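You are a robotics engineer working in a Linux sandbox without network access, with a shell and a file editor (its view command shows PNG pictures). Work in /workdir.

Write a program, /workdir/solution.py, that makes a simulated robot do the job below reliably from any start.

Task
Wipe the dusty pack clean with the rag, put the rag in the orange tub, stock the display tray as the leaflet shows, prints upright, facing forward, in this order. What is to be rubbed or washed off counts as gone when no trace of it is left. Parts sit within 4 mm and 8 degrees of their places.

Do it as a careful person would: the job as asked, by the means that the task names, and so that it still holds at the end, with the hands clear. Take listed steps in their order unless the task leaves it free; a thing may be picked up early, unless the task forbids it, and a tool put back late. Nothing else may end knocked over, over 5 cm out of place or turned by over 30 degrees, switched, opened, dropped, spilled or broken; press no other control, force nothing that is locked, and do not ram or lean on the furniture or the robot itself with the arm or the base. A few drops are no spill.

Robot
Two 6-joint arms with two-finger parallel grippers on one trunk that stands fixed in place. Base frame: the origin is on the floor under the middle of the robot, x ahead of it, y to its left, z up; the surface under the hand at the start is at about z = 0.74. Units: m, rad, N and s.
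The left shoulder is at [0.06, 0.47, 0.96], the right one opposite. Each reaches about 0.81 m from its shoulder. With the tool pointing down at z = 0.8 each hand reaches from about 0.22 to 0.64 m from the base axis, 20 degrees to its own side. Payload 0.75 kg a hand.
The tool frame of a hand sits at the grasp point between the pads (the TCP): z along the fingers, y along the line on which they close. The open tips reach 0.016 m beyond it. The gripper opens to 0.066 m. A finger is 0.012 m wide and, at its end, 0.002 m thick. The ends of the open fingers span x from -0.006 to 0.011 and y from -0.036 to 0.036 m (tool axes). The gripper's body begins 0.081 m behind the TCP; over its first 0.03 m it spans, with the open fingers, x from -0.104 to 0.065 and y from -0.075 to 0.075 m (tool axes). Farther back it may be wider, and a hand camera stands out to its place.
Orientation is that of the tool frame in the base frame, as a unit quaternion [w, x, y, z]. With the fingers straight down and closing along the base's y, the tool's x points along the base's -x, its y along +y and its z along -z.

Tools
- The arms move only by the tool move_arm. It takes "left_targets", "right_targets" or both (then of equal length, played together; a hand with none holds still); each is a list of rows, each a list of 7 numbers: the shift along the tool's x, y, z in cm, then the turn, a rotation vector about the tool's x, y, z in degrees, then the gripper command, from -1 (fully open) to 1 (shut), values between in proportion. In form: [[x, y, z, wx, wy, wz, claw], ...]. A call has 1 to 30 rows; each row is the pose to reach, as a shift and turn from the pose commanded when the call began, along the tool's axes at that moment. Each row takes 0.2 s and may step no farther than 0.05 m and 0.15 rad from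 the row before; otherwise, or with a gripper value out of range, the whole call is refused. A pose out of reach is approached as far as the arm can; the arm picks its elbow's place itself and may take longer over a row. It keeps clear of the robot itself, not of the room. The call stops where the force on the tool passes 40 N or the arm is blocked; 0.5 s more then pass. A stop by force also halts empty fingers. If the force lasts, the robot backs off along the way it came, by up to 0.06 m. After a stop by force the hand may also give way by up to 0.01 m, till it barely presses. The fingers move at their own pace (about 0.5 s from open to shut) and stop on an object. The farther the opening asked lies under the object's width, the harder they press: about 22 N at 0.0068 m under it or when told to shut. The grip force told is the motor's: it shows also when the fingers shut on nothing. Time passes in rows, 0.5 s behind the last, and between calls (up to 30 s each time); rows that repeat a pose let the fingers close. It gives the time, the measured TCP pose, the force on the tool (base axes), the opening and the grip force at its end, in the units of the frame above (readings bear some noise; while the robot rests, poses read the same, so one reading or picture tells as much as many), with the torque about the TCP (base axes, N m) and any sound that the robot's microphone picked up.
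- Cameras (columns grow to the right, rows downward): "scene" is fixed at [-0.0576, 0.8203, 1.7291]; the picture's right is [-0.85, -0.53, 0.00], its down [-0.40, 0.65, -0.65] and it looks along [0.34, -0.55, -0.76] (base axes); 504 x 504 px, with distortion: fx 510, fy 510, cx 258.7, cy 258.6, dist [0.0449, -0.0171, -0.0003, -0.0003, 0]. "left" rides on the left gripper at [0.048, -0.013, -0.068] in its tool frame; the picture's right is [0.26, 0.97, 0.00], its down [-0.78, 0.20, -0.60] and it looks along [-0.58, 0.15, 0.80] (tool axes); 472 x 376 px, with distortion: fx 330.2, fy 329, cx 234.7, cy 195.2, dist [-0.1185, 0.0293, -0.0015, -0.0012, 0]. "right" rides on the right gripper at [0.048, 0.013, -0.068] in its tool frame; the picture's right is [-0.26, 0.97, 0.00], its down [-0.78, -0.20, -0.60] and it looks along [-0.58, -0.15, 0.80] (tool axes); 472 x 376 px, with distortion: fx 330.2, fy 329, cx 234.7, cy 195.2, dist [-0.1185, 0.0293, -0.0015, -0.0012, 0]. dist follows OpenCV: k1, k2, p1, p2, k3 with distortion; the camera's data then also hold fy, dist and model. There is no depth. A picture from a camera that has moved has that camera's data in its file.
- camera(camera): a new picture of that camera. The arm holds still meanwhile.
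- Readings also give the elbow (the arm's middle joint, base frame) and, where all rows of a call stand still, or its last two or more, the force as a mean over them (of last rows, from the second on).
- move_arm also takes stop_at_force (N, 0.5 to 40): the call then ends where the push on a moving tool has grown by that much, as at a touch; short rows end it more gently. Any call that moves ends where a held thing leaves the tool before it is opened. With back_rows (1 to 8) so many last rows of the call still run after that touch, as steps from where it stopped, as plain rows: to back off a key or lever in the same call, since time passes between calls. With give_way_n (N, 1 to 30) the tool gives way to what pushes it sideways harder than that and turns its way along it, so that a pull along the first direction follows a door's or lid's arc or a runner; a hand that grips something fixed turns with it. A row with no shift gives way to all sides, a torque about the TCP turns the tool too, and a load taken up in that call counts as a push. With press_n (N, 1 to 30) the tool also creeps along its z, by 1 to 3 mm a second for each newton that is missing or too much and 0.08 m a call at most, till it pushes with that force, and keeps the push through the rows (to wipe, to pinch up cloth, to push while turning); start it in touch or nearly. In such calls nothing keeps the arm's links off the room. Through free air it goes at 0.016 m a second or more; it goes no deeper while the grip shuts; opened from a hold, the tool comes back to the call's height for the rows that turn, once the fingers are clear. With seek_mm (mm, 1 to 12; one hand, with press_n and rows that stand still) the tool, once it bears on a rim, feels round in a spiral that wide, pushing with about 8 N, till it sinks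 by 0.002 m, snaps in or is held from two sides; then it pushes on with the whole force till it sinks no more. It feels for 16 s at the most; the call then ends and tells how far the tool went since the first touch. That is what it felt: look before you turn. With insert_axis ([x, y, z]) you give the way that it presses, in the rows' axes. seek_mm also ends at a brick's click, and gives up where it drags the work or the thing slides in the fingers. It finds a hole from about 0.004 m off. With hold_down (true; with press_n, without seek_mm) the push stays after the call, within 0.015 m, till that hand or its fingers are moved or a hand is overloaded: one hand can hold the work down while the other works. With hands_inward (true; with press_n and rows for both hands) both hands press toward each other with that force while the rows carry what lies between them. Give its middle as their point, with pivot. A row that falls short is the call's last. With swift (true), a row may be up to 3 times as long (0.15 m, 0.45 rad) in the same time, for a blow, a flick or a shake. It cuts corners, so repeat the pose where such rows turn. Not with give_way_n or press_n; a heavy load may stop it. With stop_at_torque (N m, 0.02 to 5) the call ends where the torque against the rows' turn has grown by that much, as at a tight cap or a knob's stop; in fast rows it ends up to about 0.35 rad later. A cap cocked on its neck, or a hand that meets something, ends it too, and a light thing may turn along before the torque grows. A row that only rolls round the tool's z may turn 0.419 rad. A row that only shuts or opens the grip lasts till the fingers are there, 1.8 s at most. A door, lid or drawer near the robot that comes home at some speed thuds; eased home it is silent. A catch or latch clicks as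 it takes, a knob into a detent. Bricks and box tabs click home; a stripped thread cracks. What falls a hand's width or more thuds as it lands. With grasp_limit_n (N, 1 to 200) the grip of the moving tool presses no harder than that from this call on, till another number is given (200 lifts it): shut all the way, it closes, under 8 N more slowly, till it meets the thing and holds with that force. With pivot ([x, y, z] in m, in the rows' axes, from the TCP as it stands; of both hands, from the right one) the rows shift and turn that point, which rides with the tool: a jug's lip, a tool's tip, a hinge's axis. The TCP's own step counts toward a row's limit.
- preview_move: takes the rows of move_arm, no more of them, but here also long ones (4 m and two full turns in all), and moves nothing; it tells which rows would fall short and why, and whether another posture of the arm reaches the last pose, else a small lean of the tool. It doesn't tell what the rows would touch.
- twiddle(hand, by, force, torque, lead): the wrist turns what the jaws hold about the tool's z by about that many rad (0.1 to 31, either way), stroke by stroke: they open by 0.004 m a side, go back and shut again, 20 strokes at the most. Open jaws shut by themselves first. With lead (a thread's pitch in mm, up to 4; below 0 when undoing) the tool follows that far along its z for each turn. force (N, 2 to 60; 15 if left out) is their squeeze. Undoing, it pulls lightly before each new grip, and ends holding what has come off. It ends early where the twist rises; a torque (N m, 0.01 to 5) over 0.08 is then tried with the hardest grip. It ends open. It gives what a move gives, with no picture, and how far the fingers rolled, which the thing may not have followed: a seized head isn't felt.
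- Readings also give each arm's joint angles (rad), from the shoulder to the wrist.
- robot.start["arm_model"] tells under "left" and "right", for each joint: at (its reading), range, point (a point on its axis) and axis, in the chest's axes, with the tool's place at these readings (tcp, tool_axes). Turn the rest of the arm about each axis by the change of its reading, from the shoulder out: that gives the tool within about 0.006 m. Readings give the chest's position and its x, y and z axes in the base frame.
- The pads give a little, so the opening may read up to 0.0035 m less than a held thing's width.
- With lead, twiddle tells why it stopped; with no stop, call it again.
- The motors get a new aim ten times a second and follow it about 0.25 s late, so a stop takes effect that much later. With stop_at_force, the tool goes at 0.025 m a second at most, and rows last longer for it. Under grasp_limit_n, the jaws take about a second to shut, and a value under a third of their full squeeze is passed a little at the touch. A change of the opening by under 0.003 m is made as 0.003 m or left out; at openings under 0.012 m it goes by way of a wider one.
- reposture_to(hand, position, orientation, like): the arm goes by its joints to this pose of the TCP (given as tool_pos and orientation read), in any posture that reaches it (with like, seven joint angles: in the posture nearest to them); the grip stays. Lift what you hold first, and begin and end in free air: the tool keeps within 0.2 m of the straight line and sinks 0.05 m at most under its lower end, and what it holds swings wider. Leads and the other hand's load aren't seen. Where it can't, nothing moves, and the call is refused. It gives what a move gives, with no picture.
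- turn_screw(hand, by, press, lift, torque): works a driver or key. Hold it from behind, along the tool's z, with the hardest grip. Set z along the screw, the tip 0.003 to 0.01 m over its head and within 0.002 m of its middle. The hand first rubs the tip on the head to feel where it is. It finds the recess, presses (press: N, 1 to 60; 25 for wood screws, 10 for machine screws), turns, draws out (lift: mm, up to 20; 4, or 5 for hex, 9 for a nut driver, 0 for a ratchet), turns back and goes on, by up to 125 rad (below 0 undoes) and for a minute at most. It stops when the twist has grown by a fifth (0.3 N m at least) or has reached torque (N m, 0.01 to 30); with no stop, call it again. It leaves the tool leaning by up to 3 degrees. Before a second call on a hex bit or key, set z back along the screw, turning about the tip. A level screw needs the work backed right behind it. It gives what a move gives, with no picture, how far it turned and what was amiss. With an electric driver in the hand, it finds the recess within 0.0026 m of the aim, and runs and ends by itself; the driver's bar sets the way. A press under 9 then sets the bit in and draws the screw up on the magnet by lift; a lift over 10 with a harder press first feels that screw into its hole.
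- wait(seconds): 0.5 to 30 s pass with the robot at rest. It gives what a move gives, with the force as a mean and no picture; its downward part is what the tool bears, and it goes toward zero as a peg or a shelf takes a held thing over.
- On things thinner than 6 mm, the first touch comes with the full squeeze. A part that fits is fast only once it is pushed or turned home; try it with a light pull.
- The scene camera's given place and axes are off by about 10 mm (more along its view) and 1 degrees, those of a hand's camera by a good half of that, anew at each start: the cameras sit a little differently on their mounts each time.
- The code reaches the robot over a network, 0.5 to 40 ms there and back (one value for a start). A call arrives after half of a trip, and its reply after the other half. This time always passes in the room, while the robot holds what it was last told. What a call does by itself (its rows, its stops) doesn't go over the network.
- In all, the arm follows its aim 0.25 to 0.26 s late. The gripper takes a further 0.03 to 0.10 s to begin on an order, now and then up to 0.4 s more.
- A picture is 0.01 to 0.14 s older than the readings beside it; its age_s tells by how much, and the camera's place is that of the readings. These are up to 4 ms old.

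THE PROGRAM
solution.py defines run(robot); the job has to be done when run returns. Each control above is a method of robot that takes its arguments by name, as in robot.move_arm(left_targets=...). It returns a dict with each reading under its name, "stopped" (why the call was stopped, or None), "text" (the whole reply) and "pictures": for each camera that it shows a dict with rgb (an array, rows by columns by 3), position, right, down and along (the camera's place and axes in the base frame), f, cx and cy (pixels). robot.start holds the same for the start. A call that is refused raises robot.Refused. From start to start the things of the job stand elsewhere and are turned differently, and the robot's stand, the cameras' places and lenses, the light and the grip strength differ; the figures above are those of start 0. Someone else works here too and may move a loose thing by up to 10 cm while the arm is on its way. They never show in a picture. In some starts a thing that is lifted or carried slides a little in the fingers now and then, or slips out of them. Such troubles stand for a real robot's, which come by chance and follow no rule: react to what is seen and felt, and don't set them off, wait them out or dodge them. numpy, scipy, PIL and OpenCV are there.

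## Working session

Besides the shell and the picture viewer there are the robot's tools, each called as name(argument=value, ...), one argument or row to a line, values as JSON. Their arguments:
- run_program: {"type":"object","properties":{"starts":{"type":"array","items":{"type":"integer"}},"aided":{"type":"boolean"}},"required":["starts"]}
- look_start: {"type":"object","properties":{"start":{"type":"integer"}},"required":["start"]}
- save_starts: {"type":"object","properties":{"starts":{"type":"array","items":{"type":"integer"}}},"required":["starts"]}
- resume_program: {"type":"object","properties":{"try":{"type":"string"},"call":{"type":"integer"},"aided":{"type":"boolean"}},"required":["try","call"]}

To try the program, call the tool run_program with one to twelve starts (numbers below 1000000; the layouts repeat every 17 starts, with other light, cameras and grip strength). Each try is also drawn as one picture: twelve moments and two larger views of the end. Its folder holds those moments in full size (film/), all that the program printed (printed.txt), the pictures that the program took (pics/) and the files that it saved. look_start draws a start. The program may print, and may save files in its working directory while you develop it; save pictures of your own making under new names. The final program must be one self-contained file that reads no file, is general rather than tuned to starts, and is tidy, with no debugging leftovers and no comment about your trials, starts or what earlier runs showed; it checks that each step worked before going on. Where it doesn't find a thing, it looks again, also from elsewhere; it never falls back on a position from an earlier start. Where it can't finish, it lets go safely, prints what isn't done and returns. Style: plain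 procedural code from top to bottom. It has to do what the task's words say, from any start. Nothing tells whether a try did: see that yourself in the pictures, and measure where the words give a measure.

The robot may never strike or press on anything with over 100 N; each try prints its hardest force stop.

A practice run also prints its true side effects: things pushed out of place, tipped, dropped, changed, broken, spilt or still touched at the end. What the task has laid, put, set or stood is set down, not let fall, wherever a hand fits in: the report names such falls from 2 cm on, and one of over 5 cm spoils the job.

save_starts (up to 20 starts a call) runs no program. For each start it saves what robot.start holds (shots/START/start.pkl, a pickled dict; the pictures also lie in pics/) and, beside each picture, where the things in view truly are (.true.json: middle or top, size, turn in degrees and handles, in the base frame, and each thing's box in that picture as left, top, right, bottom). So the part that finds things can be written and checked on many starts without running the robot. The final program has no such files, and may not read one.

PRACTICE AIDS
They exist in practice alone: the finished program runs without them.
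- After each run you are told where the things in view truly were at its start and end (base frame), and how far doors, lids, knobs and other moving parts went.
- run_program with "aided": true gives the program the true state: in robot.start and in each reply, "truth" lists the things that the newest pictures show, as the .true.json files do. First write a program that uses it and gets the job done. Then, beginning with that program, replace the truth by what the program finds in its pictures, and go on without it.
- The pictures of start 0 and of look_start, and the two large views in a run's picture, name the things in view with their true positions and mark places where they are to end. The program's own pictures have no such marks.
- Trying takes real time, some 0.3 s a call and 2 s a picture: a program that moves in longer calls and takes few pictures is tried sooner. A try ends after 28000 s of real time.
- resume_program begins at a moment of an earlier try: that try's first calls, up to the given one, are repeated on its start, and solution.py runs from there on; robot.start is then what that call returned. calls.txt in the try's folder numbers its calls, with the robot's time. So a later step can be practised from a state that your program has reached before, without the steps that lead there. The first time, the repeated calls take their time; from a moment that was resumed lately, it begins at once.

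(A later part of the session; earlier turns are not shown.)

```bash
cd /workdir && ./mk.sh dev/dv.py dev/hook.py dev/full.py dev/x2.py && python3 -m py_compile solution.py && cp -r src tmp/src_042 && cat src/s7z_loose.py
```

```text
# ---------------------------------------------------------------- finding what has fallen

CELL = 0.004
CONVINCING = 5


def witness(view, name):
    """A view's camera, how far off the known things are in it, and how much each pixel speaks for the thing's colours.

    Colours that a known thing accounts for say little."""
    C, p = where(view.camera), view.picture
    uv = grid(np.arange(0, view.size[0], 3.0), np.arange(0, view.size[1], 3.0))
    lens = np.array([[p["f"], 0, p["cx"]], [0, p.get("fy", p["f"]), p["cy"]], [0, 0, 1]])
    rays = np.c_[cv2.undistortPoints(uv[:, None], lens, np.array(p.get("dist", np.zeros(5))))[:, 0], np.ones(len(uv))]
    depth, known = np.full(len(uv), 9.0), {colour: np.zeros(len(uv), np.float32) for colour, *_ in S.paint[name]}
    for other in family_of_all():
        into = inv(where(other)) @ C
        eye, local = into[:3, 3], rays @ into[:3, :3].T
        reach = first_hits(S.things[other].form.hiding, eye, local)
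        front = reach < depth
        depth[front] = reach[front]
        for colour, explained in known.items():
            alike = [points for its, side, points, _ in S.paint.get(other, ()) if its == colour and side * eye[1] > 0]
            explained[front] = (cdist(eye + reach[front, None] * local[front], np.vstack(alike)).min(1) < 0.013 if alike else
                                other == "leaflet" or (other, colour) == ("tray", "paper")
                                or ("rack" in other and colour != "pale"))

    def full(image):
        return cv2.resize(image.reshape(-(-view.size[1] // 3), -1), tuple(view.size), interpolation=cv2.INTER_NEAREST)

    evidence = {}
    for colour, explained in known.items():
        has = filled_in(view.colours[colour])
        evidence[colour] = has * (1 - 0.9 * cv2.dilate(full(explained), np.ones((9, 9)))) - 0.5 * (1 - has) * (1 - view.covered)
    return view, inv(C), full(depth), evidence


def rate(paint, R, t, witnesses, blur):
    """How well the views bear out the paint at each of these turns and places."""
    score = np.zeros(len(t))
    for view, into, depth, evidence in witnesses:
        turned, moved = into[:3, :3] @ R, apply(into, t)
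        facing = -(turned[:, :, 1] * unit(moved)).sum(1)
        for colour, side, points, weight in paint:
            shown = side * facing > 0
            X = np.float32(points @ turned[shown].transpose(0, 2, 1) + moved[shown, None])
            uv = pixels(view, X)
            u, v = np.clip(uv + 0.5, 0, view.size - 1).astype(int).transpose(2, 0, 1)
            seen = in_picture(view, uv) & (X[..., 2] < depth[v, u] + 0.008)
            tally = (cv2.GaussianBlur(evidence[colour], (0, 0), blur)[v, u] * seen).sum(1)
            score[shown] += weight * np.minimum(2 * abs(facing[shown]), (1 + abs(facing[shown])) / 2) * tally
    return score / len(witnesses)


def solid_cells(spot):
    """The first of the cells round a spot, and how deep each lies in the table or in a known thing."""
    steps = steps_to(0.24, CELL), steps_to(0.24, CELL), np.arange(-0.02, 0.16, CELL)
    X = np.stack(np.meshgrid(*steps, indexing="ij"), -1) + (*spot[:2], TABLE)
    deep = np.maximum(TABLE - X[..., 2], 0)
    for other in family_of_all():
        form, local = S.things[other].form, apply(inv(where(other)), X)
        near = ((local > form.skin.min(0)) & (local < form.skin.max(0))).all(-1)
        for planes in form.solid:
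            deep[near] = np.maximum(deep[near], -(local[near] @ planes[:, :3].T + planes[:, 3]).max(1))
    return X[0, 0, 0], deep


def seats_for(name):
    if name in CARDS:
        return [where("block") @ holder(name), socket(name)]
    lanes = (("carton", -0.05), ("carton", 0.05), ("purple rack", 0), ("blue rack", 0))
    return [where(rack) @ slot(k, x) for rack, x in lanes for k in range(4)]


def likeliest(name, witnesses, last, count=20000):
    """The score and the pose that fit the views best: many guesses, each bettered by ever smaller random steps.

    The guesses lie on the table, lean anyhow, stand as the thing last did, or sit askew in a slot."""
    form = S.things[name].form
    paint = [(colour, side, points - form.middle, weight) for colour, side, points, weight in S.paint[name]]
    body = np.vstack([points for _, side, points, _ in paint if side > 0])
    if name in CARDS:
        body = body[body[:, 2] + form.middle[2] > 0.021]
    corner, deep = solid_cells(last[:3, 3])

    def turns(number, degrees):
        return Rotation.from_rotvec(RANDOM.normal(size=(number, 3)) * degrees * DEG).as_matrix()

    def value(R, t, size):
        cells = np.clip((body @ R.transpose(0, 2, 1) + t[:, None] - corner) / CELL + 0.5, 0, np.array(deep.shape) - 1)
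        sunk = deep[tuple(cells.astype(int).T)].sum(0)
        return rate(paint, R, t, witnesses, 1 + 60 * form.radius * size) - 60 * (1.2 - size) * sunk

    seats = RANDOM.choice([seat for seat in seats_for(name) if norm((seat - last)[:2, 3]) < 0.15] + [last], count)
    sides = RANDOM.choice([rx(side * np.pi / 2)[:3, :3] for side in (-1, 1)], count)
    R = np.vstack([turns(count, (0, 0, 360)) @ turns(count, 8) @ sides, turns(count, 360),
                   last[:3, :3] @ turns(count, (15, 25, 15)),
                   seats[:, :3, :3] @ turns(count, (6, 0, 4)) @ turns(count, RANDOM.random((count, 1)) ** 2 * (0, 150, 0))])
    t = apply(last, form.middle) + RANDOM.normal(size=(4 * count, 3)) * np.repeat([0.08, 0.05, 0.02, 0], count)[:, None]
    t[:, 2] = TABLE + RANDOM.random(4 * count) * np.repeat([0.025, 0.13, 0.13, 0], count)
    inside = form.middle + RANDOM.normal(size=(count, 3)) * (0.02, 0.003, 0.015) * RANDOM.random((count, 1))
    t[-count:] = seats[:, :3, 3] + (seats[:, :3, :3] @ inside[..., None])[..., 0]
    best = np.argsort(-value(R, t, 1).reshape(4, -1))[:, :300] + np.arange(4)[:, None] * count
    for size in np.geomspace(1, 0.05, 28):
        tries = 9000 // best.size
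        R, t = (np.repeat(guesses[best.ravel()], tries, 0) for guesses in (R, t))
        step = size * RANDOM.random((len(t), 1)) * (np.arange(len(t)) % tries > 0)[:, None]
        R, t = R @ turns(len(t), 22 * step), t + RANDOM.normal(size=t.shape) * 0.018 * step
        score = value(R, t, size).reshape(-1, tries)
        best = (np.arange(len(score)) * tries + score.argmax(1))[np.argsort(-score.max(1))[:int(0.85 * len(score)) + 1]]
    return score.max(), pose(t[best[0]], R[best[0]]) @ pose(-form.middle)


def views_round(spot, normal, distance, used):
    """Pictures of a spot by the empty hands: square on to that normal, but each from a new direction."""
    options = [(hand, slant(np.arctan2(*(spot - SHOULDER[hand])[1::-1]) + turned * DEG, dip))
               for hand in SIDE if not held(hand) for turned in (0, -35, 35) for dip in (32, 50, 72)]

    def merit(option):
        hand, direction = option
        again = sum(ramp(direction @ earlier, 0.8, 1) for earlier in used)
        return abs(direction @ normal) - again - norm(spot - SHOULDER[hand])

    while options:
        options.sort(key=merit)
        hand, direction = options.pop()
        if not held(OTHER[hand]):
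            park(OTHER[hand])
        if aim_camera(hand, spot, distance, direction):
            used.append(direction)
            view = snap(hand)
            if "tray" not in study(view):
                count, share = agreement(view, ["tray"])
                if count > 100 and share < 0.4:
                    relock(view, "tray", 0.04, 12)
            yield view


def measure(name, witnesses):
    """Fit a fallen thing closely; gives whether two views bear that out. All views are added to the witnesses."""
    M, middle, fits = where(name), S.things[name].form.middle, 0
    for seat in seats_for(name):
        if name in CARDS and sits(name, seat, 0.005, 10):
            enter(name, None, seat, spread_of(0.001, 2))
            return True
    loosen_about(name, middle, 0.004, 4)
    for _, view in zip(range(4), views_round(apply(M, middle), M[:3, 1], 0.24, [])):
        fits += refit(view, name, middle, 20)
        mark(name, False)
        witnesses.append(witness(view, name))
        mark(name, True)
        if fits == 2:
            return True
    return False


def locate(name):
    """Find a pack or a card that has fallen: look round where it was last, then farther and farther off.

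    Where its outline cannot be fitted, the place that its colours point to for the third time has to do."""
    last, middle = where(name), S.things[name].form.middle
    spot = np.r_[apply(last, middle)[:2], TABLE + 0.06 * (name in PACKS)]
    for light in ("carton", "tray", "block"):
        loosen(light, flat(0.002, 1))
    for aside in ((0, 0), (-0.08, 0.12), (-0.08, -0.12), (0.1, 0), (0.08, -0.2), (0.08, 0.2)):
        witnesses, used, leads = [], [], []
        for rounds in range(4):
            S.floor = TABLE + 0.15
            try:
                views = views_round(spot + (*aside, 0), last[:3, 1] / 3, 0.3, used)
                witnesses += [witness(view, name) for _, view in zip(range(3), views)]
            finally:
                S.floor = TABLE
            if not witnesses:
                break
            score, M = max((likeliest(name, witnesses, near) for near in [shift(*aside) @ last] + leads), key=lambda fit: fit[0])
            note("likeliest", name, f"{score:.1f}", show(M))
            if score > CONVINCING:
                if name in PACKS and np.trace(inv(last) @ M @ ry(np.pi)) > np.trace(inv(last) @ M):
                    M = M @ UPSIDE_DOWN
                leads.append(M)
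                enter(name, None, M, np.zeros(6))
                if measure(name, witnesses) or len(leads) == 3:
                    note("located", name, show(where(name)))
                    if name in PACKS and norm(turn_of(inv(last) @ where(name))) > 60 * DEG:
                        S.tumbled.add(name)
                    return
                mark(name, False)
            elif rounds or score < CONVINCING / 2 and any(aside):
                break
    enter(name, None, last, np.zeros(6))
    mark(name, False)
    raise Trouble(f"the {name} is nowhere to be seen")


# ---------------------------------------------------------------- picking it up, and passing things between the hands

UPSIDE_DOWN = shift(0.0051) @ ry(np.pi)
CLEAR_OF_FINS = shift(z=0.06)
CLEAR_OF_PACKS = shift(z=0.068) @ rx(20 * DEG) @ shift(z=0.062)
MEETING = shift(0.36, 0, 0.975) @ rz(-np.pi / 2)
PACK_FORCE, PACK_GAP = 7, 0.026


def pack_way(M):
    return [M, M @ CLEAR_OF_FINS, M @ CLEAR_OF_PACKS]


def upright(name):
    """The pose that a standing pack or card would have in the same plane, with its top up and its front to the robot."""
    M = where(name)
    normal = M[:3, 1] * np.sign(M[0, 1])
    up = unit((0, 0, 1) - normal * normal[2])
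    return pose(apply(M, S.things[name].form.middle), np.c_[np.cross(normal, up), normal, up])


def way_out(name):
    """A fallen thing that stands goes up in its own plane; one that lies goes up and toward the table's middle."""
    M = where(name)
    if abs(M[2, 1]) > 0.7:
        inward = np.clip(0.36 - apply(M, S.things[name].form.middle)[0], -0.03, 0.05)
        return [M, shift(z=0.03) @ M, shift(inward, 0, 0.07) @ M, shift(inward, 0, 0.12) @ M]
    return [step @ inv(upright(name)) @ M for step in pack_way(upright(name))]


def holds_well(name, hand, G):
    width = thickness(name, G)
    return max(0.6 * width - 0.001, width - 0.007) < S.opening[hand] < min(1.25 * width + 0.001, width + 0.005)


def force_for(name, G):
    return PACK_FORCE if name in PACKS else 200 if thickness(name, G) < 0.006 else 16


def pick_up(name):
    """Take a fallen pack or card by whichever hand and grasp has room, sooner by one that has not been tried."""
    way, back, options = way_out(name), shift(z=-0.05), []
    for hand in SIDE:
        park(hand)
        if name in PACKS:
            grasps = [(cost - 1.5, G) for cost, G in pack_grasps(hand)] + any_pinches(name)
        else:
            grasps = [(cost - 3, G) for cost, G in card_grasps(name) if hand == "right"] + any_pinches(name) + edge_grasps(name)
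        options += [(cost + burden(hand, [way[0] @ G @ back] + [M @ G for M in way]), hand, G) for cost, G in grasps]
    options = [(cost + 2 * sum(abs(way[0] @ G - tool).max() < 0.05 for tool in S.tried), hand, G) for cost, hand, G in options]
    around = {hand: obstacles(hand, [name]) for hand in SIDE}
    options = sorted((option for option in options if option[0] < np.inf), key=lambda option: option[0])
    for least in (0.008, 0.004):
        for _, hand, G in options:
            opening = PACK_GAP if name in PACKS else min(thickness(name, G) + 0.022, 0.066)
            if room(hand, [way[0] @ G, way[0] @ G @ back], opening, around[hand]) > least:
                return take(name, hand, G, opening)
    raise Trouble(f"no hand has room to take the {name}")


def watch_carton(name, hand):
    """Have a hand look at the carton from the front while the other takes that pack; gives it if it sees the carton."""
    for _, view in zip(range(3), face(hand, where("carton") @ pose(where(name, "carton")[:3, 3]), (0, 0.02, 0.067))):
        if confirm(view, "carton"):
            return hand
    return None


def take(name, hand, G, opening):
    """Grip a fallen thing and lift it; round a lying card the fingertips go down till they touch."""
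    S.tried.append(where(name) @ G)
    travel(hand, where(name) @ G @ shift(z=-0.05), opening)
    by_edges, camera = abs(G[1, 1]) < 0.5, hand
    if S.things[name].parent == "carton":
        camera = watch_carton(name, OTHER[hand])
    else:
        confirm(snap(hand), name)
    entry = G @ shift(z=-0.014 if by_edges else -0.034)
    close_on(hand, name, G @ shift(z=0.0045 * by_edges), force_for(name, G), entry, camera)
    note("picked up", name, hand, show(G), thickness(name, G))
    if not holds_well(name, hand, G):
        raise Lost(name)
    way = way_out(name)
    seize(name, hand, G, 3)
    glide(hand, [tool_for(name, hand, M) for M in way[1:]], 0.05)


def meetings(name, giver):
    """Stages between the hands with the thing's poses on them, the easiest first; a pack shows its front."""
    options, middle = [], S.things[name].form.middle
    for turned, tilted, rolled, flipped in grid((0, -30, 30, 55), (0, 30, 60), np.arange(-150, 181, 30), (0, 180)):
        stage = MEETING @ rz(SIDE[giver] * turned * DEG) @ rx(-tilted * DEG)
        M = stage @ ry(rolled * DEG) @ rz(flipped * DEG) @ pose(-middle)
        if not (flipped and name in PACKS):
            unusual = 3 * bool(turned or tilted or rolled) * (name in PACKS)
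            options.append((unusual + (abs(turned) + tilted) / 90 + burden(giver, [tool_for(name, giver, M)]), stage, tilted, M))
    return [option[1:] for option in sorted(options, key=lambda option: option[0]) if option[0] < np.inf]


def taking_grasp(name, giver, M, grasps, opening):
    """The other hand's best grasp on the thing at M, with its cost; None if there is none."""
    taker, back = OTHER[giver], shift(z=-0.05)
    q = angles_for(giver, tool_for(name, giver, M), S.goal[giver])
    if q is None:
        return None
    around = obstacles(taker, [name], False)[0], arm_points(giver, q, S.opening[giver])
    options = [(cost + burden(taker, [M @ G, M @ G @ back]), G) for cost, G in grasps]
    for cost, G in sorted(options, key=lambda option: option[0])[:30]:
        if cost < np.inf and room(taker, [M @ G, M @ G @ back], opening, around) > 0.01:
            return cost, G
    return None


def right_way_up(view, name):
    """A pack looks nearly the same upside down; keep the way up that fits its band."""
    memory, fits, hand = remember(), [], S.things[name].parent
    for D in (np.eye(4), UPSIDE_DOWN):
        enter(name, hand, where(name, hand) @ D, spread_of(0.002, 2))
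        fits.append((lock_on(view, [name], 30) and agreement(view, [name])[1], remember()))
        restore(memory)
    note("way up", str([round(float(fit[0]), 2) for fit in fits]))
    if abs(fits[0][0] - fits[1][0]) > 0.06:
        restore(max(fits, key=lambda fit: fit[0])[1])
        S.tumbled.discard(name)


def hand_over(name, wanted):
    """Pass a thing to the other hand: the right one takes it by a wanted grasp, the left one leaves room for that."""
    giver, opening = S.things[name].parent, 0.04 if name in PACKS else 0.028
    taker = OTHER[giver]
    park(taker)
    if taker == "right":
        grasps = wanted + [(cost + 8, G) for cost, G in any_pinches(name)]
    else:
        goal = apply(min(wanted, key=lambda option: option[0])[1], (0, 0, -0.01))
        grasps = [(cost + 150 * max(0.06 - norm(apply(G, (0, 0, -0.01)) - goal), 0), G) for cost, G in any_pinches(name)]

    def clear_of_giver():
        mine = apply(where(giver, name), hand_points(giver, S.opening[giver], False))
        return [(cost, G) for cost, G in grasps if cdist(apply(G, hand_points(taker, opening, False)), mine).min() > 0.007]

    free, plans = clear_of_giver(), []
    for k, (stage, tilted, M) in enumerate(meetings(name, giver)[:40]):
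        found = taking_grasp(name, giver, M, free, opening)
        if found and room(giver, [tool_for(name, giver, M)], S.opening[giver], obstacles(giver)) > 0.02:
            plans.append((found[0] + k / 20, stage, tilted, M))
            if found[0] < min(cost for cost, _ in free) + 1.5:
                break
    if not plans:
        raise Trouble("the hands have no way to meet")
    _, stage, tilted, M = min(plans, key=lambda plan: plan[0])
    travel(giver, tool_for(name, giver, M))
    unsettle(name, giver, 0.001, (5, 2, 3))
    view = inspect(name, giver, face(taker, stage, (0, 0, 0), 12 - 0.7 * tilted))
    if name in S.tumbled:
        right_way_up(view, name)
    note("shown", name, show(inv(MEETING) @ where(name)))
    found = taking_grasp(name, giver, where(name), clear_of_giver(), opening)
    if not found:
        raise Trouble("the hands have no way to meet")
    G = found[1]
    travel(taker, where(name) @ G @ shift(z=-0.05), opening)
    glide(taker, [where(name) @ G], 0.04)
    settle(taker, where(name) @ G, TIP, 0.001, 3)
    pinch(taker, force_for(name, G))
    note("taken over", show(G))
    if not holds_well(name, taker, G):
        raise Trouble(f"the {name} is not in the {taker} hand's fingers")
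    seize(name, taker, G, 3)
    set_grip(giver, max(S.wide[giver], opening))
    glide(giver, [where(giver) @ shift(z=-0.06)])
    park(giver)


def fetch(name, grasps, way):
    """Get a pack or a card into the right hand, held about as by one of these grasps, so that it can go that way."""
    if S.things[name].parent not in SIDE:
        pick_up(name)
    around = obstacles("right", PACKS if name in PACKS else [name], False)
    wanted = [(cost + burden("right", [M @ G for M in way]), G) for cost, G in grasps]
    wanted = [(cost, G) for cost, G in wanted if cost < np.inf and room("right", [M @ G for M in way], 0.026, around) > 0.008]
    if not wanted:
        raise Trouble(f"the place for the {name} is out of reach")
    for _ in range(5):
        if S.things[name].parent == "right" and name not in S.tumbled:
            G = where("right", name)
            if burden("right", [M @ G for M in way]) < np.inf and any(
                    norm(apply(G, TIP) - apply(H, TIP)) < 0.022 and norm(turn_of(inv(G) @ H)) < 0.5 for _, H in grasps):
                return
        hand_over(name, wanted)
    raise Trouble(f"the {name} does not come to lie right in the hand")
```

run_program(
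  starts=[92,94,96,99,103,106],
  aided=true,
)

```text
start 92: the program ran to its end; ended at 521 s after 336 calls; force stops 0; side effects: none; picture: runs/042_start92/film.png
truly, at the start (base frame, m): rag middle [0.382, 0.112, 0.752], its own corners [[0.468, 0.166, 0.747], [0.409, 0.109, 0.743], [0.325, 0.022, 0.743], [0.338, 0.169, 0.743]], 50% lying open; dusty pack middle [0.562, 0.153, 0.804], turned -96.0 degrees; tub top [0.409, 0.274, 0.744], turned -90.0 degrees; display tray middle [0.47, -0.111, 0.767], turned -90.0 degrees; purple rack middle [0.628, -0.508, 0.767], turned -103.0 degrees; new sweet cracker pack middle [0.608, 0.249, 0.804], turned -96.0 degrees; new sweet cracker pack middle [0.644, 0.245, 0.804], turned -96.0 degrees; new sweet cracker pack middle [0.669, 0.142, 0.804], turned -96.0 degrees; purple price ticket middle [0.397, -0.286, 0.785], turned -90.0 degrees; blue rack middle [0.553, -0.356, 0.767], turned -100.0 degrees; new salted cracker pack middle [0.572, 0.253, 0.804], turned -96.0 degrees; new salted cracker pack middle [0.598, 0.149, 0.804], turned -96.0 degrees; new salted cracker pack middle [0.634, 0.146, 0.804], turned -96.0 degrees; new salted cracker pack middle [0.68, 0.242, 0.804], turned -96.0 degrees; blue price ticket middle [0.397, -0.366, 0.785], turned -90.0 degrees; red sign middle [0.399, -0.476, 0.83], turned -90.0 degrees
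truly, at the end (base frame, m): rag middle [0.382, 0.112, 0.752], its own corners [[0.468, 0.166, 0.747], [0.409, 0.109, 0.743], [0.325, 0.022, 0.743], [0.338, 0.169, 0.743]], 50% lying open; dusty pack middle [0.562, 0.153, 0.804], turned -96.0 degrees; tub top [0.409, 0.274, 0.744], turned -90.0 degrees; display tray middle [0.47, -0.111, 0.767], turned -90.0 degrees; purple rack middle [0.471, -0.059, 0.77], turned -91.0 degrees; new sweet cracker pack middle [0.608, 0.249, 0.804], turned -96.0 degrees; new sweet cracker pack middle [0.669, 0.142, 0.804], turned -96.0 degrees; purple price ticket middle [0.398, -0.287, 0.785], turned -90.0 degrees; blue rack middle [0.473, -0.208, 0.822], turned -104.0 degrees; new salted cracker pack middle [0.572, 0.253, 0.804], turned -96.0 degrees; new salted cracker pack middle [0.598, 0.149, 0.804], turned -96.0 degrees; new salted cracker pack middle [0.634, 0.146, 0.804], turned -96.0 degrees; blue price ticket middle [0.397, -0.366, 0.785], turned -90.0 degrees; red sign middle [0.399, -0.476, 0.83], turned -90.0 degrees; ticket block middle [0.397, -0.386, 0.757], turned -90.0 degrees; orange tub middle [0.409, 0.274, 0.76], turned -90.0 degrees
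n47 set_rack: Dropped: right
n81 set_rack: Moved: blue rack
n125 set_rack: Moved: blue rack
n149 set_rack: Moved: blue rack
n157 set_rack: Moved: blue rack
n157 Not done: set the blue rack, stock purple pack 1, stock purple pack 2, stock purple pack 3, stock purple pack 4, stock blue pack 1, stock blue pack 2, stock blue pack 3, put the carton back, stock blue pack 4, plug in the sign, put the tray back, plug in the purple ticket, plug in the blue ticket
pa? ra1.0 pa? pa? ti? ra? pa? pa? pa? ti? si?

start 94: the program ran to its end; ended at 2234 s after 986 calls; force stops 0; side effects: none; picture: runs/042_start94/film.png
truly, at the start (base frame, m): rag middle [0.282, 0.062, 0.752], its own corners [[0.368, 0.116, 0.747], [0.309, 0.059, 0.743], [0.225, -0.028, 0.743], [0.238, 0.119, 0.743]], 50% lying open; dusty pack middle [0.469, 0.073, 0.804], turned -90.0 degrees; display tray middle [0.359, -0.154, 0.767], turned -179.0 degrees; purple rack middle [0.476, -0.597, 0.767], turned 52.0 degrees; new sweet cracker pack middle [0.505, 0.173, 0.804], turned -90.0 degrees; new sweet cracker pack middle [0.541, 0.173, 0.804], turned -90.0 degrees; new sweet cracker pack middle [0.577, 0.072, 0.804], turned -90.0 degrees; purple price ticket middle [0.25, -0.342, 0.785], turned -84.0 degrees; blue rack middle [0.467, -0.422, 0.767], turned 84.0 degrees; new salted cracker pack middle [0.469, 0.173, 0.804], turned -90.0 degrees; new salted cracker pack middle [0.505, 0.073, 0.804], turned -90.0 degrees; new salted cracker pack middle [0.541, 0.073, 0.804], turned -90.0 degrees; new salted cracker pack middle [0.577, 0.172, 0.804], turned -90.0 degrees; blue price ticket middle [0.259, -0.421, 0.785], turned -84.0 degrees; red sign middle [0.272, -0.531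, 0.83], turned -84.0 degrees; orange tub middle [0.295, 0.272, 0.76], turned -95.0 degrees
truly, at the end (base frame, m): rag middle [0.282, 0.062, 0.752], its own corners [[0.368, 0.116, 0.747], [0.309, 0.059, 0.743], [0.225, -0.028, 0.743], [0.238, 0.119, 0.743]], 50% lying open; dusty pack middle [0.413, -0.219, 0.807], turned -179.0 degrees; tub top [0.295, 0.272, 0.744], turned -95.0 degrees; display tray middle [0.36, -0.155, 0.767], turned -179.0 degrees; purple rack middle [0.413, -0.156, 0.77], turned -179.0 degrees; new sweet cracker pack middle [0.415, -0.183, 0.806], turned -178.0 degrees; new sweet cracker pack middle [0.414, -0.147, 0.807], turned -179.0 degrees; new sweet cracker pack middle [0.412, -0.111, 0.807], turned -179.0 degrees; purple price ticket middle [0.25, -0.343, 0.785], turned -84.0 degrees; blue rack middle [0.308, -0.158, 0.77], turned -179.0 degrees; new salted cracker pack middle [0.309, -0.113, 0.807], turned -179.0 degrees; new salted cracker pack middle [0.31, -0.221, 0.807], turned -179.0 degrees; new salted cracker pack middle [0.309, -0.185, 0.807], turned -179.0 degrees; new salted cracker pack middle [0.308, -0.149, 0.807], turned -179.0 degrees; blue price ticket middle [0.258, -0.423, 0.785], turned -84.0 degrees; red sign middle [0.362, -0.268, 0.85], turned -179.0 degrees
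n31 set_rack: Dropped: right
n36 set_rack: Dropped: right
n52 set_rack: Moved: blue rack
n57 set_rack: Dropped: right
n72 stock_pack: Dropped: left
n87 stock_pack: Dropped: left
n109 stock_pack: Dropped: left
n125 stock_pack: Dropped: left
n146 stock_pack: Dropped: left
n171 stock_pack: Dropped: left
n186 stock_pack: Dropped: left
n200 plug_card: Dropped: right
n216 plug_card: Dropped: right
n223 plug_card: Lost: purple ticket
n230 plug_card: Lost: purple ticket
n237 plug_card: Lost: purple ticket
n244 plug_card: Lost: purple ticket
n244 Not done: plug in the purple ticket, plug in the blue ticket
pa2.4 ra2.2 pa3.0(-3+1+1/1/74) pa3.2(-2+1+2/-0/73) pa2.5(-1+1+2/-0/73) ti? ra2.1 pa3.1(-2+2+2/-0/73) pa2.7(-1+2+2/-0/73) pa2.5(-0+2+2/-0/73) pa2.5 ti? si1.0

start 96: the program ran to its end; ended at 2025 s after 962 calls; force stops 0; side effects: none; picture: runs/042_start96/film.png
truly, at the start (base frame, m): rag middle [0.382, 0.212, 0.752], its own corners [[0.468, 0.266, 0.747], [0.409, 0.209, 0.743], [0.325, 0.122, 0.743], [0.338, 0.269, 0.743]], 50% lying open; dusty pack middle [0.565, 0.222, 0.804], turned -85.0 degrees; tub top [0.414, 0.431, 0.744], turned -93.0 degrees; display tray middle [0.56, -0.012, 0.767], turned -90.0 degrees; purple rack middle [0.637, -0.413, 0.767], turned -27.0 degrees; new sweet cracker pack middle [0.593, 0.325, 0.804], turned -85.0 degrees; new sweet cracker pack middle [0.629, 0.327, 0.804], turned -85.0 degrees; new sweet cracker pack middle [0.673, 0.231, 0.804], turned -85.0 degrees; purple price ticket middle [0.38, -0.226, 0.785], turned -80.0 degrees; blue rack middle [0.659, -0.233, 0.767], turned -102.0 degrees; new salted cracker pack middle [0.557, 0.322, 0.804], turned -85.0 degrees; new salted cracker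 pack middle [0.601, 0.225, 0.804], turned -85.0 degrees; new salted cracker pack middle [0.637, 0.228, 0.804], turned -85.0 degrees; new salted cracker pack middle [0.665, 0.33, 0.804], turned -85.0 degrees; blue price ticket middle [0.394, -0.304, 0.785], turned -80.0 degrees; red sign middle [0.415, -0.412, 0.83], turned -80.0 degrees
truly, at the end (base frame, m): dusty pack middle [0.624, 0.034, 0.807], turned -93.0 degrees; tub top [0.414, 0.431, 0.744], turned -93.0 degrees; display tray middle [0.559, -0.017, 0.767], turned -92.0 degrees; purple rack middle [0.561, 0.036, 0.77], turned -93.0 degrees; new sweet cracker pack middle [0.588, 0.035, 0.807], turned -93.0 degrees; new sweet cracker pack middle [0.552, 0.037, 0.807], turned -93.0 degrees; new sweet cracker pack middle [0.516, 0.04, 0.807], turned -93.0 degrees; purple price ticket middle [0.449, 0.04, 0.805], turned -92.0 degrees; blue rack middle [0.557, -0.068, 0.77], turned -92.0 degrees; new salted cracker pack middle [0.512, -0.065, 0.807], turned -92.0 degrees; new salted cracker pack middle [0.62, -0.069, 0.807], turned -92.0 degrees; new salted cracker pack middle [0.584, -0.069, 0.807], turned -92.0 degrees; new salted cracker pack middle [0.548, -0.066, 0.807], turned -92.0 degrees; blue price ticket middle [0.445, -0.064, 0.805], turned -92.0 degrees; red sign middle [0.67, -0.021, 0.85], turned -93.0 degrees; orange tub middle [0.414, 0.431, 0.76], turned -93.0 degrees
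n35 set_rack: Moved: purple rack
n40 set_rack: Dropped: right
n47 set_rack: Trouble: the right hand has no way to hold the purple rack
n54 set_rack: Dropped: right
n72 set_rack: Dropped: right
n90 stock_pack: Dropped: left
n125 stock_pack: Dropped: left
n152 stock_pack: Dropped: left
n167 stock_pack: Dropped: left
n193 plug_card: Dropped: right
n212 plug_card: Dropped: right
n226 plug_card: Dropped: right
n236 The job is done.
pa2.4 ra1.0 pa2.3 pa2.7(-2-0+2/-1/73) pa4.0(-3-1+2/-1/73) ti1.4 ra1.0 pa3.2(-2-1+2/-0/73) pa3.1(-2-1+2/-0/73) pa2.3 pa3.4(-3-1+2/-0/73) ti1.3 si1.4

start 99: the program ran to its end; ended at 1531 s after 721 calls; force stops 0; side effects: none; picture: runs/042_start99/film.png
truly, at the start (base frame, m): rag middle [0.282, 0.162, 0.752], its own corners [[0.368, 0.216, 0.747], [0.309, 0.159, 0.743], [0.225, 0.072, 0.743], [0.238, 0.219, 0.743]], 50% lying open; dusty pack middle [0.471, 0.153, 0.804], turned -86.0 degrees; tub top [0.308, 0.328, 0.744], turned -94.0 degrees; display tray middle [0.439, -0.058, 0.767], turned -93.0 degrees; purple rack middle [0.467, -0.484, 0.767], turned -179.0 degrees; new sweet cracker pack middle [0.5, 0.255, 0.804], turned -86.0 degrees; new sweet cracker pack middle [0.536, 0.258, 0.804], turned -86.0 degrees; new sweet cracker pack middle [0.579, 0.161, 0.804], turned -86.0 degrees; purple price ticket middle [0.311, -0.278, 0.785], turned -99.0 degrees; blue rack middle [0.484, -0.273, 0.767], turned -77.0 degrees; new salted cracker pack middle [0.464, 0.253, 0.804], turned -86.0 degrees; new salted cracker pack middle [0.507, 0.156, 0.804], turned -86.0 degrees; new salted cracker pack middle [0.543, 0.158, 0.804], turned -86.0 degrees; new salted cracker pack middle [0.572, 0.26, 0.804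], turned -86.0 degrees; blue price ticket middle [0.298, -0.357, 0.785], turned -99.0 degrees; red sign middle [0.283, -0.465, 0.83], turned -99.0 degrees
truly, at the end (base frame, m): rag middle [0.282, 0.162, 0.752], its own corners [[0.368, 0.216, 0.747], [0.309, 0.159, 0.743], [0.225, 0.072, 0.743], [0.238, 0.219, 0.743]], 50% lying open; dusty pack middle [0.505, -0.012, 0.807], turned -94.0 degrees; display tray middle [0.439, -0.059, 0.767], turned -94.0 degrees; purple rack middle [0.442, -0.008, 0.77], turned -94.0 degrees; new sweet cracker pack middle [0.469, -0.01, 0.807], turned -94.0 degrees; new sweet cracker pack middle [0.433, -0.007, 0.807], turned -94.0 degrees; new sweet cracker pack middle [0.397, -0.003, 0.807], turned -94.0 degrees; purple price ticket middle [0.424, -0.215, 0.741], turned 2.0 degrees; blue rack middle [0.435, -0.111, 0.77], turned -94.0 degrees; new salted cracker pack middle [0.39, -0.109, 0.807], turned -94.0 degrees; new salted cracker pack middle [0.498, -0.113, 0.807], turned -94.0 degrees; new salted cracker pack middle [0.462, -0.113, 0.807], turned -94.0 degrees; new salted cracker pack middle [0.426, -0.111, 0.807], turned -94.0 degrees; blue price ticket middle [0.302, -0.367, 0.785], turned -99.0 degrees; ticket block middle [0.299, -0.387, 0.757], turned -99.0 degrees
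n43 set_rack: Dropped: right
n58 stock_pack: Dropped: left
n81 stock_pack: Dropped: left
n104 stock_pack: Dropped: left
n111 stock_pack: Dropped: left
n126 stock_pack: Dropped: left
n156 plug_card: Dropped: right
n172 plug_card: Dropped: right
n177 plug_card: Trouble: the right arm has fallen short
n177 plug_card: Trouble: the left arm has fallen short
n177 plug_card: Trouble: the left arm has fallen short
n177 plug_card: Trouble: the left arm has fallen short
n177 plug_card: Trouble: the left arm has fallen short
n177 The left hand is not clear: the left arm has fallen short
n177 Not done: plug in the purple ticket, plug in the blue ticket
pa2.3 ra1.1 pa2.5 pa2.4 pa2.6(-1-1+2/0/73) ti? ra0.4 pa2.6(+1-1+2/0/73) pa3.2(-2-1+2/0/73) pa2.2 pa2.3 ti?

start 103: the program ran to its end; ended at 1432 s after 699 calls; force stops 0; side effects: none; picture: runs/042_start103/film.png
truly, at the start (base frame, m): rag middle [0.282, 0.112, 0.752], its own corners [[0.368, 0.166, 0.747], [0.309, 0.109, 0.743], [0.225, 0.022, 0.743], [0.238, 0.169, 0.743]], 50% lying open; dusty pack middle [0.472, 0.136, 0.804], turned -82.0 degrees; tub top [0.303, 0.267, 0.744], turned -93.0 degrees; display tray middle [0.422, -0.093, 0.767], turned -86.0 degrees; purple rack middle [0.423, -0.511, 0.767], turned 107.0 degrees; new sweet cracker pack middle [0.493, 0.24, 0.804], turned -82.0 degrees; new sweet cracker pack middle [0.528, 0.245, 0.804], turned -82.0 degrees; new sweet cracker pack middle [0.578, 0.152, 0.804], turned -82.0 degrees; purple price ticket middle [0.276, -0.261, 0.785], turned -90.0 degrees; blue rack middle [0.466, -0.318, 0.767], turned 86.0 degrees; new salted cracker pack middle [0.457, 0.235, 0.804], turned -82.0 degrees; new salted cracker pack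 middle [0.507, 0.141, 0.804], turned -82.0 degrees; new salted cracker pack middle [0.543, 0.146, 0.804], turned -82.0 degrees; new salted cracker pack middle [0.564, 0.251, 0.804], turned -82.0 degrees; blue price ticket middle [0.276, -0.341, 0.785], turned -90.0 degrees; red sign middle [0.279, -0.451, 0.83], turned -90.0 degrees
truly, at the end (base frame, m): rag middle [0.282, 0.112, 0.752], its own corners [[0.368, 0.166, 0.747], [0.309, 0.109, 0.743], [0.225, 0.022, 0.743], [0.238, 0.169, 0.743]], 50% lying open; dusty pack middle [0.483, -0.038, 0.807], turned -86.0 degrees; tub top [0.303, 0.267, 0.744], turned -93.0 degrees; display tray middle [0.422, -0.094, 0.767], turned -86.0 degrees; purple rack middle [0.42, -0.042, 0.77], turned -86.0 degrees; new sweet cracker pack middle [0.447, -0.039, 0.807], turned -86.0 degrees; new sweet cracker pack middle [0.411, -0.042, 0.807], turned -86.0 degrees; new sweet cracker pack middle [0.375, -0.044, 0.807], turned -86.0 degrees; purple price ticket middle [0.307, -0.05, 0.805], turned -87.0 degrees; blue rack middle [0.425, -0.145, 0.77], turned -86.0 degrees; new salted cracker pack middle [0.38, -0.148, 0.807], turned -86.0 degrees; new salted cracker pack middle [0.487, -0.14, 0.807], turned -86.0 degrees; new salted cracker pack middle [0.452, -0.143, 0.807], turned -86.0 degrees; new salted cracker pack middle [0.416, -0.146, 0.807], turned -86.0 degrees; blue price ticket middle [0.313, -0.153, 0.805], turned -87.0 degrees; red sign middle [0.534, -0.085, 0.85], turned -86.0 degrees
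n71 stock_pack: Dropped: left
n110 stock_pack: Dropped: left
n135 plug_card: Dropped: right
n151 plug_card: Dropped: right
n156 plug_card: Trouble: the right arm has fallen short
n163 plug_card: Dropped: right
n173 The job is done.
pa2.3 ra1.6 pa2.6(-1+1+2/-0/73) pa2.3 pa2.5(-1+1+2/-0/73) ti1.0 ra1.1 pa2.6(-1-1+2/-0/73) pa3.2(-2-2+2/-0/73) pa2.5 pa2.4 ti1.2 si1.4

start 106: the program ran to its end; ended at 1847 s after 829 calls; force stops 0; side effects: none; picture: runs/042_start106/film.png
truly, at the start (base frame, m): rag middle [0.332, 0.112, 0.752], its own corners [[0.418, 0.166, 0.747], [0.359, 0.109, 0.743], [0.275, 0.022, 0.743], [0.288, 0.169, 0.743]], 50% lying open; dusty pack middle [0.505, 0.11, 0.804], turned -96.0 degrees; tub top [0.359, 0.285, 0.744], turned -87.0 degrees; display tray middle [0.467, -0.101, 0.767], turned -90.0 degrees; purple rack middle [0.534, -0.556, 0.767], turned -108.0 degrees; new sweet cracker pack middle [0.551, 0.206, 0.804], turned -96.0 degrees; new sweet cracker pack middle [0.587, 0.202, 0.804], turned -96.0 degrees; new sweet cracker pack middle [0.613, 0.099, 0.804], turned -96.0 degrees; purple price ticket middle [0.349, -0.274, 0.785], turned -106.0 degrees; blue rack middle [0.566, -0.33, 0.767], turned -178.0 degrees; new salted cracker pack middle [0.515, 0.21, 0.804], turned -96.0 degrees; new salted cracker pack middle [0.541, 0.106, 0.804], turned -96.0 degrees; new salted cracker pack middle [0.577, 0.103, 0.804], turned -96.0 degrees; new salted cracker pack middle [0.623, 0.199, 0.804], turned -96.0 degrees; blue price ticket middle [0.327, -0.351, 0.785], turned -106.0 degrees; red sign middle [0.3, -0.457, 0.83], turned -106.0 degrees
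truly, at the end (base frame, m): rag middle [0.332, 0.112, 0.752], its own corners [[0.418, 0.166, 0.747], [0.359, 0.109, 0.743], [0.275, 0.022, 0.743], [0.288, 0.169, 0.743]], 50% lying open; dusty pack middle [0.532, -0.051, 0.807], turned -91.0 degrees; tub top [0.359, 0.285, 0.744], turned -87.0 degrees; display tray middle [0.467, -0.101, 0.767], turned -91.0 degrees; purple rack middle [0.469, -0.049, 0.77], turned -91.0 degrees; new sweet cracker pack middle [0.496, -0.049, 0.807], turned -91.0 degrees; new sweet cracker pack middle [0.46, -0.048, 0.807], turned -91.0 degrees; new sweet cracker pack middle [0.424, -0.047, 0.807], turned -91.0 degrees; purple price ticket middle [0.356, -0.047, 0.805], turned -91.0 degrees; blue rack middle [0.466, -0.153, 0.77], turned -91.0 degrees; new salted cracker pack middle [0.421, -0.151, 0.807], turned -91.0 degrees; new salted cracker pack middle [0.529, -0.153, 0.807], turned -91.0 degrees; new salted cracker pack middle [0.493, -0.152, 0.807], turned -91.0 degrees; new salted cracker pack middle [0.457, -0.152, 0.807], turned -91.0 degrees; blue price ticket middle [0.354, -0.151, 0.805], turned -91.0 degrees; red sign middle [0.579, -0.103, 0.85], turned -91.0 degrees
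n53 stock_pack: Dropped: left
n76 stock_pack: Dropped: left
n95 stock_pack: Dropped: left
n110 stock_pack: Dropped: left
n126 stock_pack: Dropped: left
n152 stock_pack: Dropped: left
n166 plug_card: Dropped: right
n182 plug_card: Dropped: right
n196 plug_card: Dropped: right
n208 The job is done.
pa2.2 ra1.1 pa2.1 pa2.2 pa2.4 ti0.8 ra0.1 pa2.4 pa2.4 pa2.6(-1-1+2/0/73) pa2.3 ti0.7 si0.8
```

```bash
cd /workdir; cat runs/042_start92/notes.txt | cut -c1-200 | tail -40; echo; tail -32 runs/042_start94/notes.txt | cut -c1-200; echo; tail -32 runs/042_start99/notes.txt | cut -c1-200
```

```text
[210s r202 n56 c133] front blue rack 25 0.49 0.48 0.01 | op 66.0 63.8
[212s r204 n57 c135] front blue rack 50 0.60 0.36 0.10 | op 66.0 63.8
[216s r208 n58 c137] front blue rack -25 0.24 0.40 0.06 | op 66.0 63.8
[218s r210 n59 c139] front blue rack -50 0.16 0.19 0.05 | op 66.0 63.8
[268s r261 n76 c172] front blue rack 0 0.22 0.16 0.01 | op 66.0 63.8
[269s r262 n77 c174] front blue rack 25 0.57 0.45 0.07 | op 66.0 63.8
[271s r264 n78 c176] front blue rack 50 0.24 0.41 0.03 | op 66.0 63.8
[274s r267 n79 c178] front blue rack -25 0.29 0.39 -0.00 | op 66.0 63.8
[276s r269 n80 c180] front blue rack -50 0.17 0.23 -0.01 | op 66.0 63.8
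[281s r273 n81 c182] !! set_rack: Moved: blue rack | op 66.0 63.8
[281s r273 n81 c182] forget blue rack [ 503.1 -213.7  743.     0.     0.  -105.3] | op 66.0 63.8
[339s r324 n99 c218] front blue rack 0 0.65 0.73 -0.05 | op 66.0 63.8
[341s r326 n100 c220] front blue rack 25 0.43 0.51 -0.09 | op 66.0 63.8
[342s r328 n101 c222] front blue rack 50 0.41 0.46 -0.11 | op 66.0 63.8
[346s r330 n102 c224] front blue rack -25 0.49 0.45 -0.09 | op 66.0 63.8
[348s r332 n103 c226] front blue rack -50 0.59 0.47 -0.03 | op 66.0 63.8
[397s r381 n120 c259] front blue rack 0 0.17 0.16 0.00 | op 66.0 63.8
[399s r384 n121 c261] front blue rack 25 0.48 0.43 0.02 | op 66.0 63.8
[401s r386 n122 c263] front blue rack 50 0.64 0.41 0.12 | op 66.0 63.8
[404s r389 n123 c265] front blue rack -25 0.35 0.40 0.10 | op 66.0 63.8
[406s r392 n124 c267] front blue rack -50 0.18 0.19 0.10 | op 66.0 63.8
[411s r396 n125 c269] !! set_rack: Moved: blue rack | op 66.0 63.8
[411s r396 n125 c269] forget blue rack [ 503.3 -213.4  743.     0.     0.  -105.2] | op 66.0 63.8
[469s r457 n143 c305] front blue rack 0 0.71 0.74 -0.02 | op 66.0 63.8
[471s r459 n144 c307] front blue rack 25 0.48 0.51 -0.04 | op 66.0 63.8
[473s r461 n145 c309] front blue rack 50 0.42 0.47 -0.06 | op 66.0 63.8
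[476s r464 n146 c311] front blue rack -25 0.49 0.47 -0.05 | op 66.0 63.8
[478s r466 n147 c313] front blue rack -50 0.59 0.48 0.01 | op 66.0 63.8
[485s r474 n149 c317] !! set_rack: Moved: blue rack | op 66.0 63.8
[485s r474 n149 c317] forget blue rack [ 526.5 -230.   743.     0.     0.    75. ] | op 66.0 63.8
[496s r484 n151 c322] front blue rack 0 0.69 0.69 0.00 | op 66.0 63.8
[498s r486 n152 c324] front blue rack 25 0.50 0.57 -0.04 | op 66.0 63.8
[500s r488 n153 c326] front blue rack 50 0.43 0.48 -0.06 | op 66.0 63.8
[503s r491 n154 c328] front blue rack -25 0.49 0.45 -0.04 | op 66.0 63.8
[506s r493 n155 c330] front blue rack -50 0.59 0.51 0.00 | op 66.0 63.8
[516s r503 n157 c334] !! set_rack: Moved: blue rack | op 66.0 63.8
[516s r503 n157 c334] forget blue rack [ 526.1 -231.   743.     0.     0.    74.9] | op 66.0 63.8
[521s r507 n157 c335] !! Not done: set the blue rack, stock purple pack 1, stock purple pack 2, stock purple pack 3, stock purple pack 4, stock blue pack 1, stock blue pack 2, stock blue pack 3, put t
[521s r507 n157 c336] final pa? ra1.0 pa? pa? ti? ra? pa? pa? pa? ti? si? | op 66.0 63.8
[521s r507 n157 c336] end cpu 64 | op 66.0 63.8

[1858s r1803 n209 c834] shown sign [ -8.9  -0.  -79.9   6.2   0.2 179.9] | op 1.9 66.0
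[1870s r1816 n209 c841] taken over [-19.   -0.  145.8 177.3   0.   31.3] | op 1.9 1.9
[1907s r1857 n212 c859] at mouth [ 0.5  0.1 22.6 -0.2 -0.1 -0. ] | op 66.0 1.9
[1908s r1859 n212 c860] tried [-1.5 -0.6 14.6 -0.1  0.3 -0.1] | op 66.0 1.9
[1910s r1862 n213 c862] card down [-0.6 -0.1  0.5  0.2 -0.2 -0.4] [1.3, 0.3, 5.1] | op 66.0 1.9
[1913s r1867 n214 c865] rests sign [(154, np.float64(0.9675324675324676))] [-0.   0.1  0.3  0.6 -0.5 -0.6] | op 66.0 25.1
[1937s r1885 n216 c877] release purple ticket 5 | op 66.0 1.9
[1938s r1885 n216 c878] !! plug_card: Dropped: right | op 66.0 25.1
[1938s r1885 n216 c878] forget purple ticket [ 254.2 -345.8  797.2   -0.2   -0.2  -83.9] | op 66.0 25.1
[1964s r1918 n219 c887] likeliest purple ticket 15.4 [ 252.6 -340.   831.9  114.1  131.    -7.1] | op 66.0 66.0
[1989s r1939 n221 c893] located purple ticket [ 252.9 -344.2  840.4 -120.4 -133.5   -1.2] | op 66.0 66.0
[2009s r1951 n223 c903] picked up purple ticket right [   3.5   -0.    -1.     0.    -0.  -180. ] 3.0 | op 66.0 0.0
[2009s r1951 n223 c903] !! plug_card: Lost: purple ticket | op 66.0 0.0
[2009s r1951 n223 c903] forget purple ticket [ 252.2 -344.1  839.5  119.7  133.1    1.1] | op 66.0 0.0
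[2034s r1983 n226 c913] likeliest purple ticket 16.6 [ 252.5 -344.9  833.2  115.3  137.     0.4] | op 66.0 66.0
[2059s r2005 n228 c919] located purple ticket [ 252.9 -344.6  840.6 -120.4 -132.9   -2. ] | op 66.0 66.0
[2081s r2019 n230 c930] picked up purple ticket right [-3.5  0.  -1.   0.   0.   0. ] 3.0 | op 66.0 0.0
[2081s r2019 n230 c930] !! plug_card: Lost: purple ticket | op 66.0 0.0
[2081s r2019 n230 c930] forget purple ticket [ 252.4 -348.   836.6 -119.7 -132.1   -2.8] | op 66.0 0.0
[2107s r2051 n233 c940] likeliest purple ticket 16.4 [ 252.3 -343.8  832.3  114.2  136.7   -0.3] | op 66.0 66.0
[2132s r2070 n235 c946] located purple ticket [ 252.9 -344.9  840.4 -120.2 -133.    -2.1] | op 66.0 66.0
[2153s r2085 n237 c957] picked up purple ticket right [-8.8  0.   1.2  0.  20.   0. ] 3.0 | op 66.0 0.0
[2153s r2085 n237 c957] !! plug_card: Lost: purple ticket | op 66.0 0.0
[2153s r2085 n237 c957] forget purple ticket [ 252.4 -344.9  839.5 -120.2 -133.7   -1.3] | op 66.0 0.0
[2179s r2118 n240 c967] likeliest purple ticket 16.4 [ 252.4 -345.4  832.7  115.6  137.3    0.9] | op 66.0 65.7
[2205s r2140 n242 c973] located purple ticket [ 252.8 -343.6  841.  -120.6 -133.5   -1.4] | op 66.0 65.7
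[2227s r2155 n244 c983] picked up purple ticket right [ -2.2  -0.   -1.2  31.3  -0.  177.3] 3.0 | op 66.0 0.0
[2227s r2155 n244 c983] !! plug_card: Lost: purple ticket | op 66.0 0.0
[2227s r2155 n244 c983] forget purple ticket [ 251.1 -344.9  839.3  118.8  133.3    3.4] | op 66.0 0.0
[2234s r2160 n244 c985] !! Not done: plug in the purple ticket, plug in the blue ticket | op 66.0 25.1
[2234s r2160 n244 c986] final pa2.4 ra2.2 pa3.0(-3+1+1/1/74) pa3.2(-2+1+2/-0/73) pa2.5(-1+1+2/-0/73) ti? ra2.1 pa3.1(-2+2+2/-0/73) pa2.7(-1+2+2/-0/73) pa2.5(-0+2+2/-0/73) pa2.5 ti? si1.0 | op 66.0 25.
[2234s r2160 n244 c986] end cpu 314 | op 66.0 25.1

[1214s r1205 n150 c566] taken over [  28.     0.    43.1    0.  -145.     0. ] | op 17.4 17.0
[1238s r1232 n154 c580] pack down [ 0.6 -1.   3.   0.1  0.2  0.3] | op 66.0 17.4
[1241s r1236 n155 c583] rests pack 0 [(81, np.float64(0.9382716049382716))] [ 0.5 -0.8  0.1  0.2 -0.1 -0.4] | op 66.0 26.4
[1264s r1254 n156 c593] release sign 6 | op 66.0 1.9
[1266s r1255 n156 c594] !! plug_card: Dropped: right | op 66.0 24.8
[1266s r1255 n156 c594] forget sign [ 280.9 -469.5  798.9    0.6   -2.   -99.5] | op 66.0 24.8
[1285s r1284 n159 c603] likeliest sign 13.1 [ 268.9 -464.3  741.    -5.     5.3  -97.4] | op 66.0 66.0
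[1301s r1299 n161 c608] located sign [ 283.1 -466.9  752.9    2.2   -2.3  -97.9] | op 66.0 66.0
[1314s r1309 n163 c617] picked up sign right [  3.5   0.  148.    0.  180.    0. ] 3.0 | op 66.0 1.9
[1329s r1326 n164 c621] shown sign [-34.7  -1.7 -58.9   0.5  29.1   2.4] | op 66.0 1.9
[1343s r1340 n164 c627] taken over [-65.    0.  128.5   0.   90.    0. ] | op 1.9 1.9
[1362s r1359 n165 c633] shown sign [-65.   -0.3 -36.6  -0.6  60.7  -0.7] | op 1.9 65.7
[1375s r1373 n165 c640] taken over [  32.2    0.   142.     0.  -140.     0. ] | op 1.9 1.9
[1409s r1410 n168 c660] at mouth [ 0.5 -0.3 21.9 -0.  -0.1 -0.1] | op 65.7 1.9
[1410s r1411 n168 c661] tried [-1.5 -0.8 16.  -0.1  0.2  0.4] | op 65.7 1.9
[1412s r1414 n169 c663] card down [-0.5  0.2  1.2  0.3 -0.2 -0.2] [0.0, -0.6, 0.5] | op 65.7 1.9
[1415s r1419 n170 c666] rests sign [(161, np.float64(0.9627329192546584))] [-0.4 -0.  -0.5  2.3 -0.3 -0.7] | op 65.7 24.8
[1436s r1435 n172 c677] release purple ticket 5 | op 65.7 1.9
[1437s r1436 n172 c678] !! plug_card: Dropped: right | op 65.7 24.8
[1437s r1436 n172 c678] forget purple ticket [ 304.9 -279.   797.5    0.1   -0.2  -98.1] | op 65.7 24.8
[1464s r1465 n175 c688] likeliest purple ticket 10.8 [ 306.2 -279.8  752.8   -0.1    0.7  -96.7] | op 65.7 65.7
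[1464s r1465 n175 c688] located purple ticket [ 304.7 -281.3  755.     0.     0.   -95.7] | op 65.7 65.7
[1493s r1488 n177 c701] !! plug_card: Trouble: the right arm has fallen short | op 65.7 1.9
[1494s r1490 n177 c703] !! plug_card: Trouble: the left arm has fallen short | op 65.7 1.9
[1496s r1491 n177 c705] !! plug_card: Trouble: the left arm has fallen short | op 65.7 1.9
[1500s r1496 n177 c708] !! plug_card: Trouble: the left arm has fallen short | op 65.7 1.9
[1501s r1498 n177 c710] !! plug_card: Trouble: the left arm has fallen short | op 65.7 1.9
[1503s r1499 n177 c712] !! The left hand is not clear: the left arm has fallen short | op 65.7 1.9
[1521s r1519 n177 c717] forget purple ticket [ 419.4 -189.   740.9   50.2   -0.1    0.2] | op 65.7 24.8
[1531s r1526 n177 c720] !! Not done: plug in the purple ticket, plug in the blue ticket | op 65.7 24.8
[1531s r1526 n177 c721] final pa2.3 ra1.1 pa2.5 pa2.4 pa2.6(-1-1+2/0/73) ti? ra0.4 pa2.6(+1-1+2/0/73) pa3.2(-2-1+2/0/73) pa2.2 pa2.3 ti? | op 65.7 24.8
[1531s r1526 n177 c721] end cpu 163 | op 65.7 24.8
```

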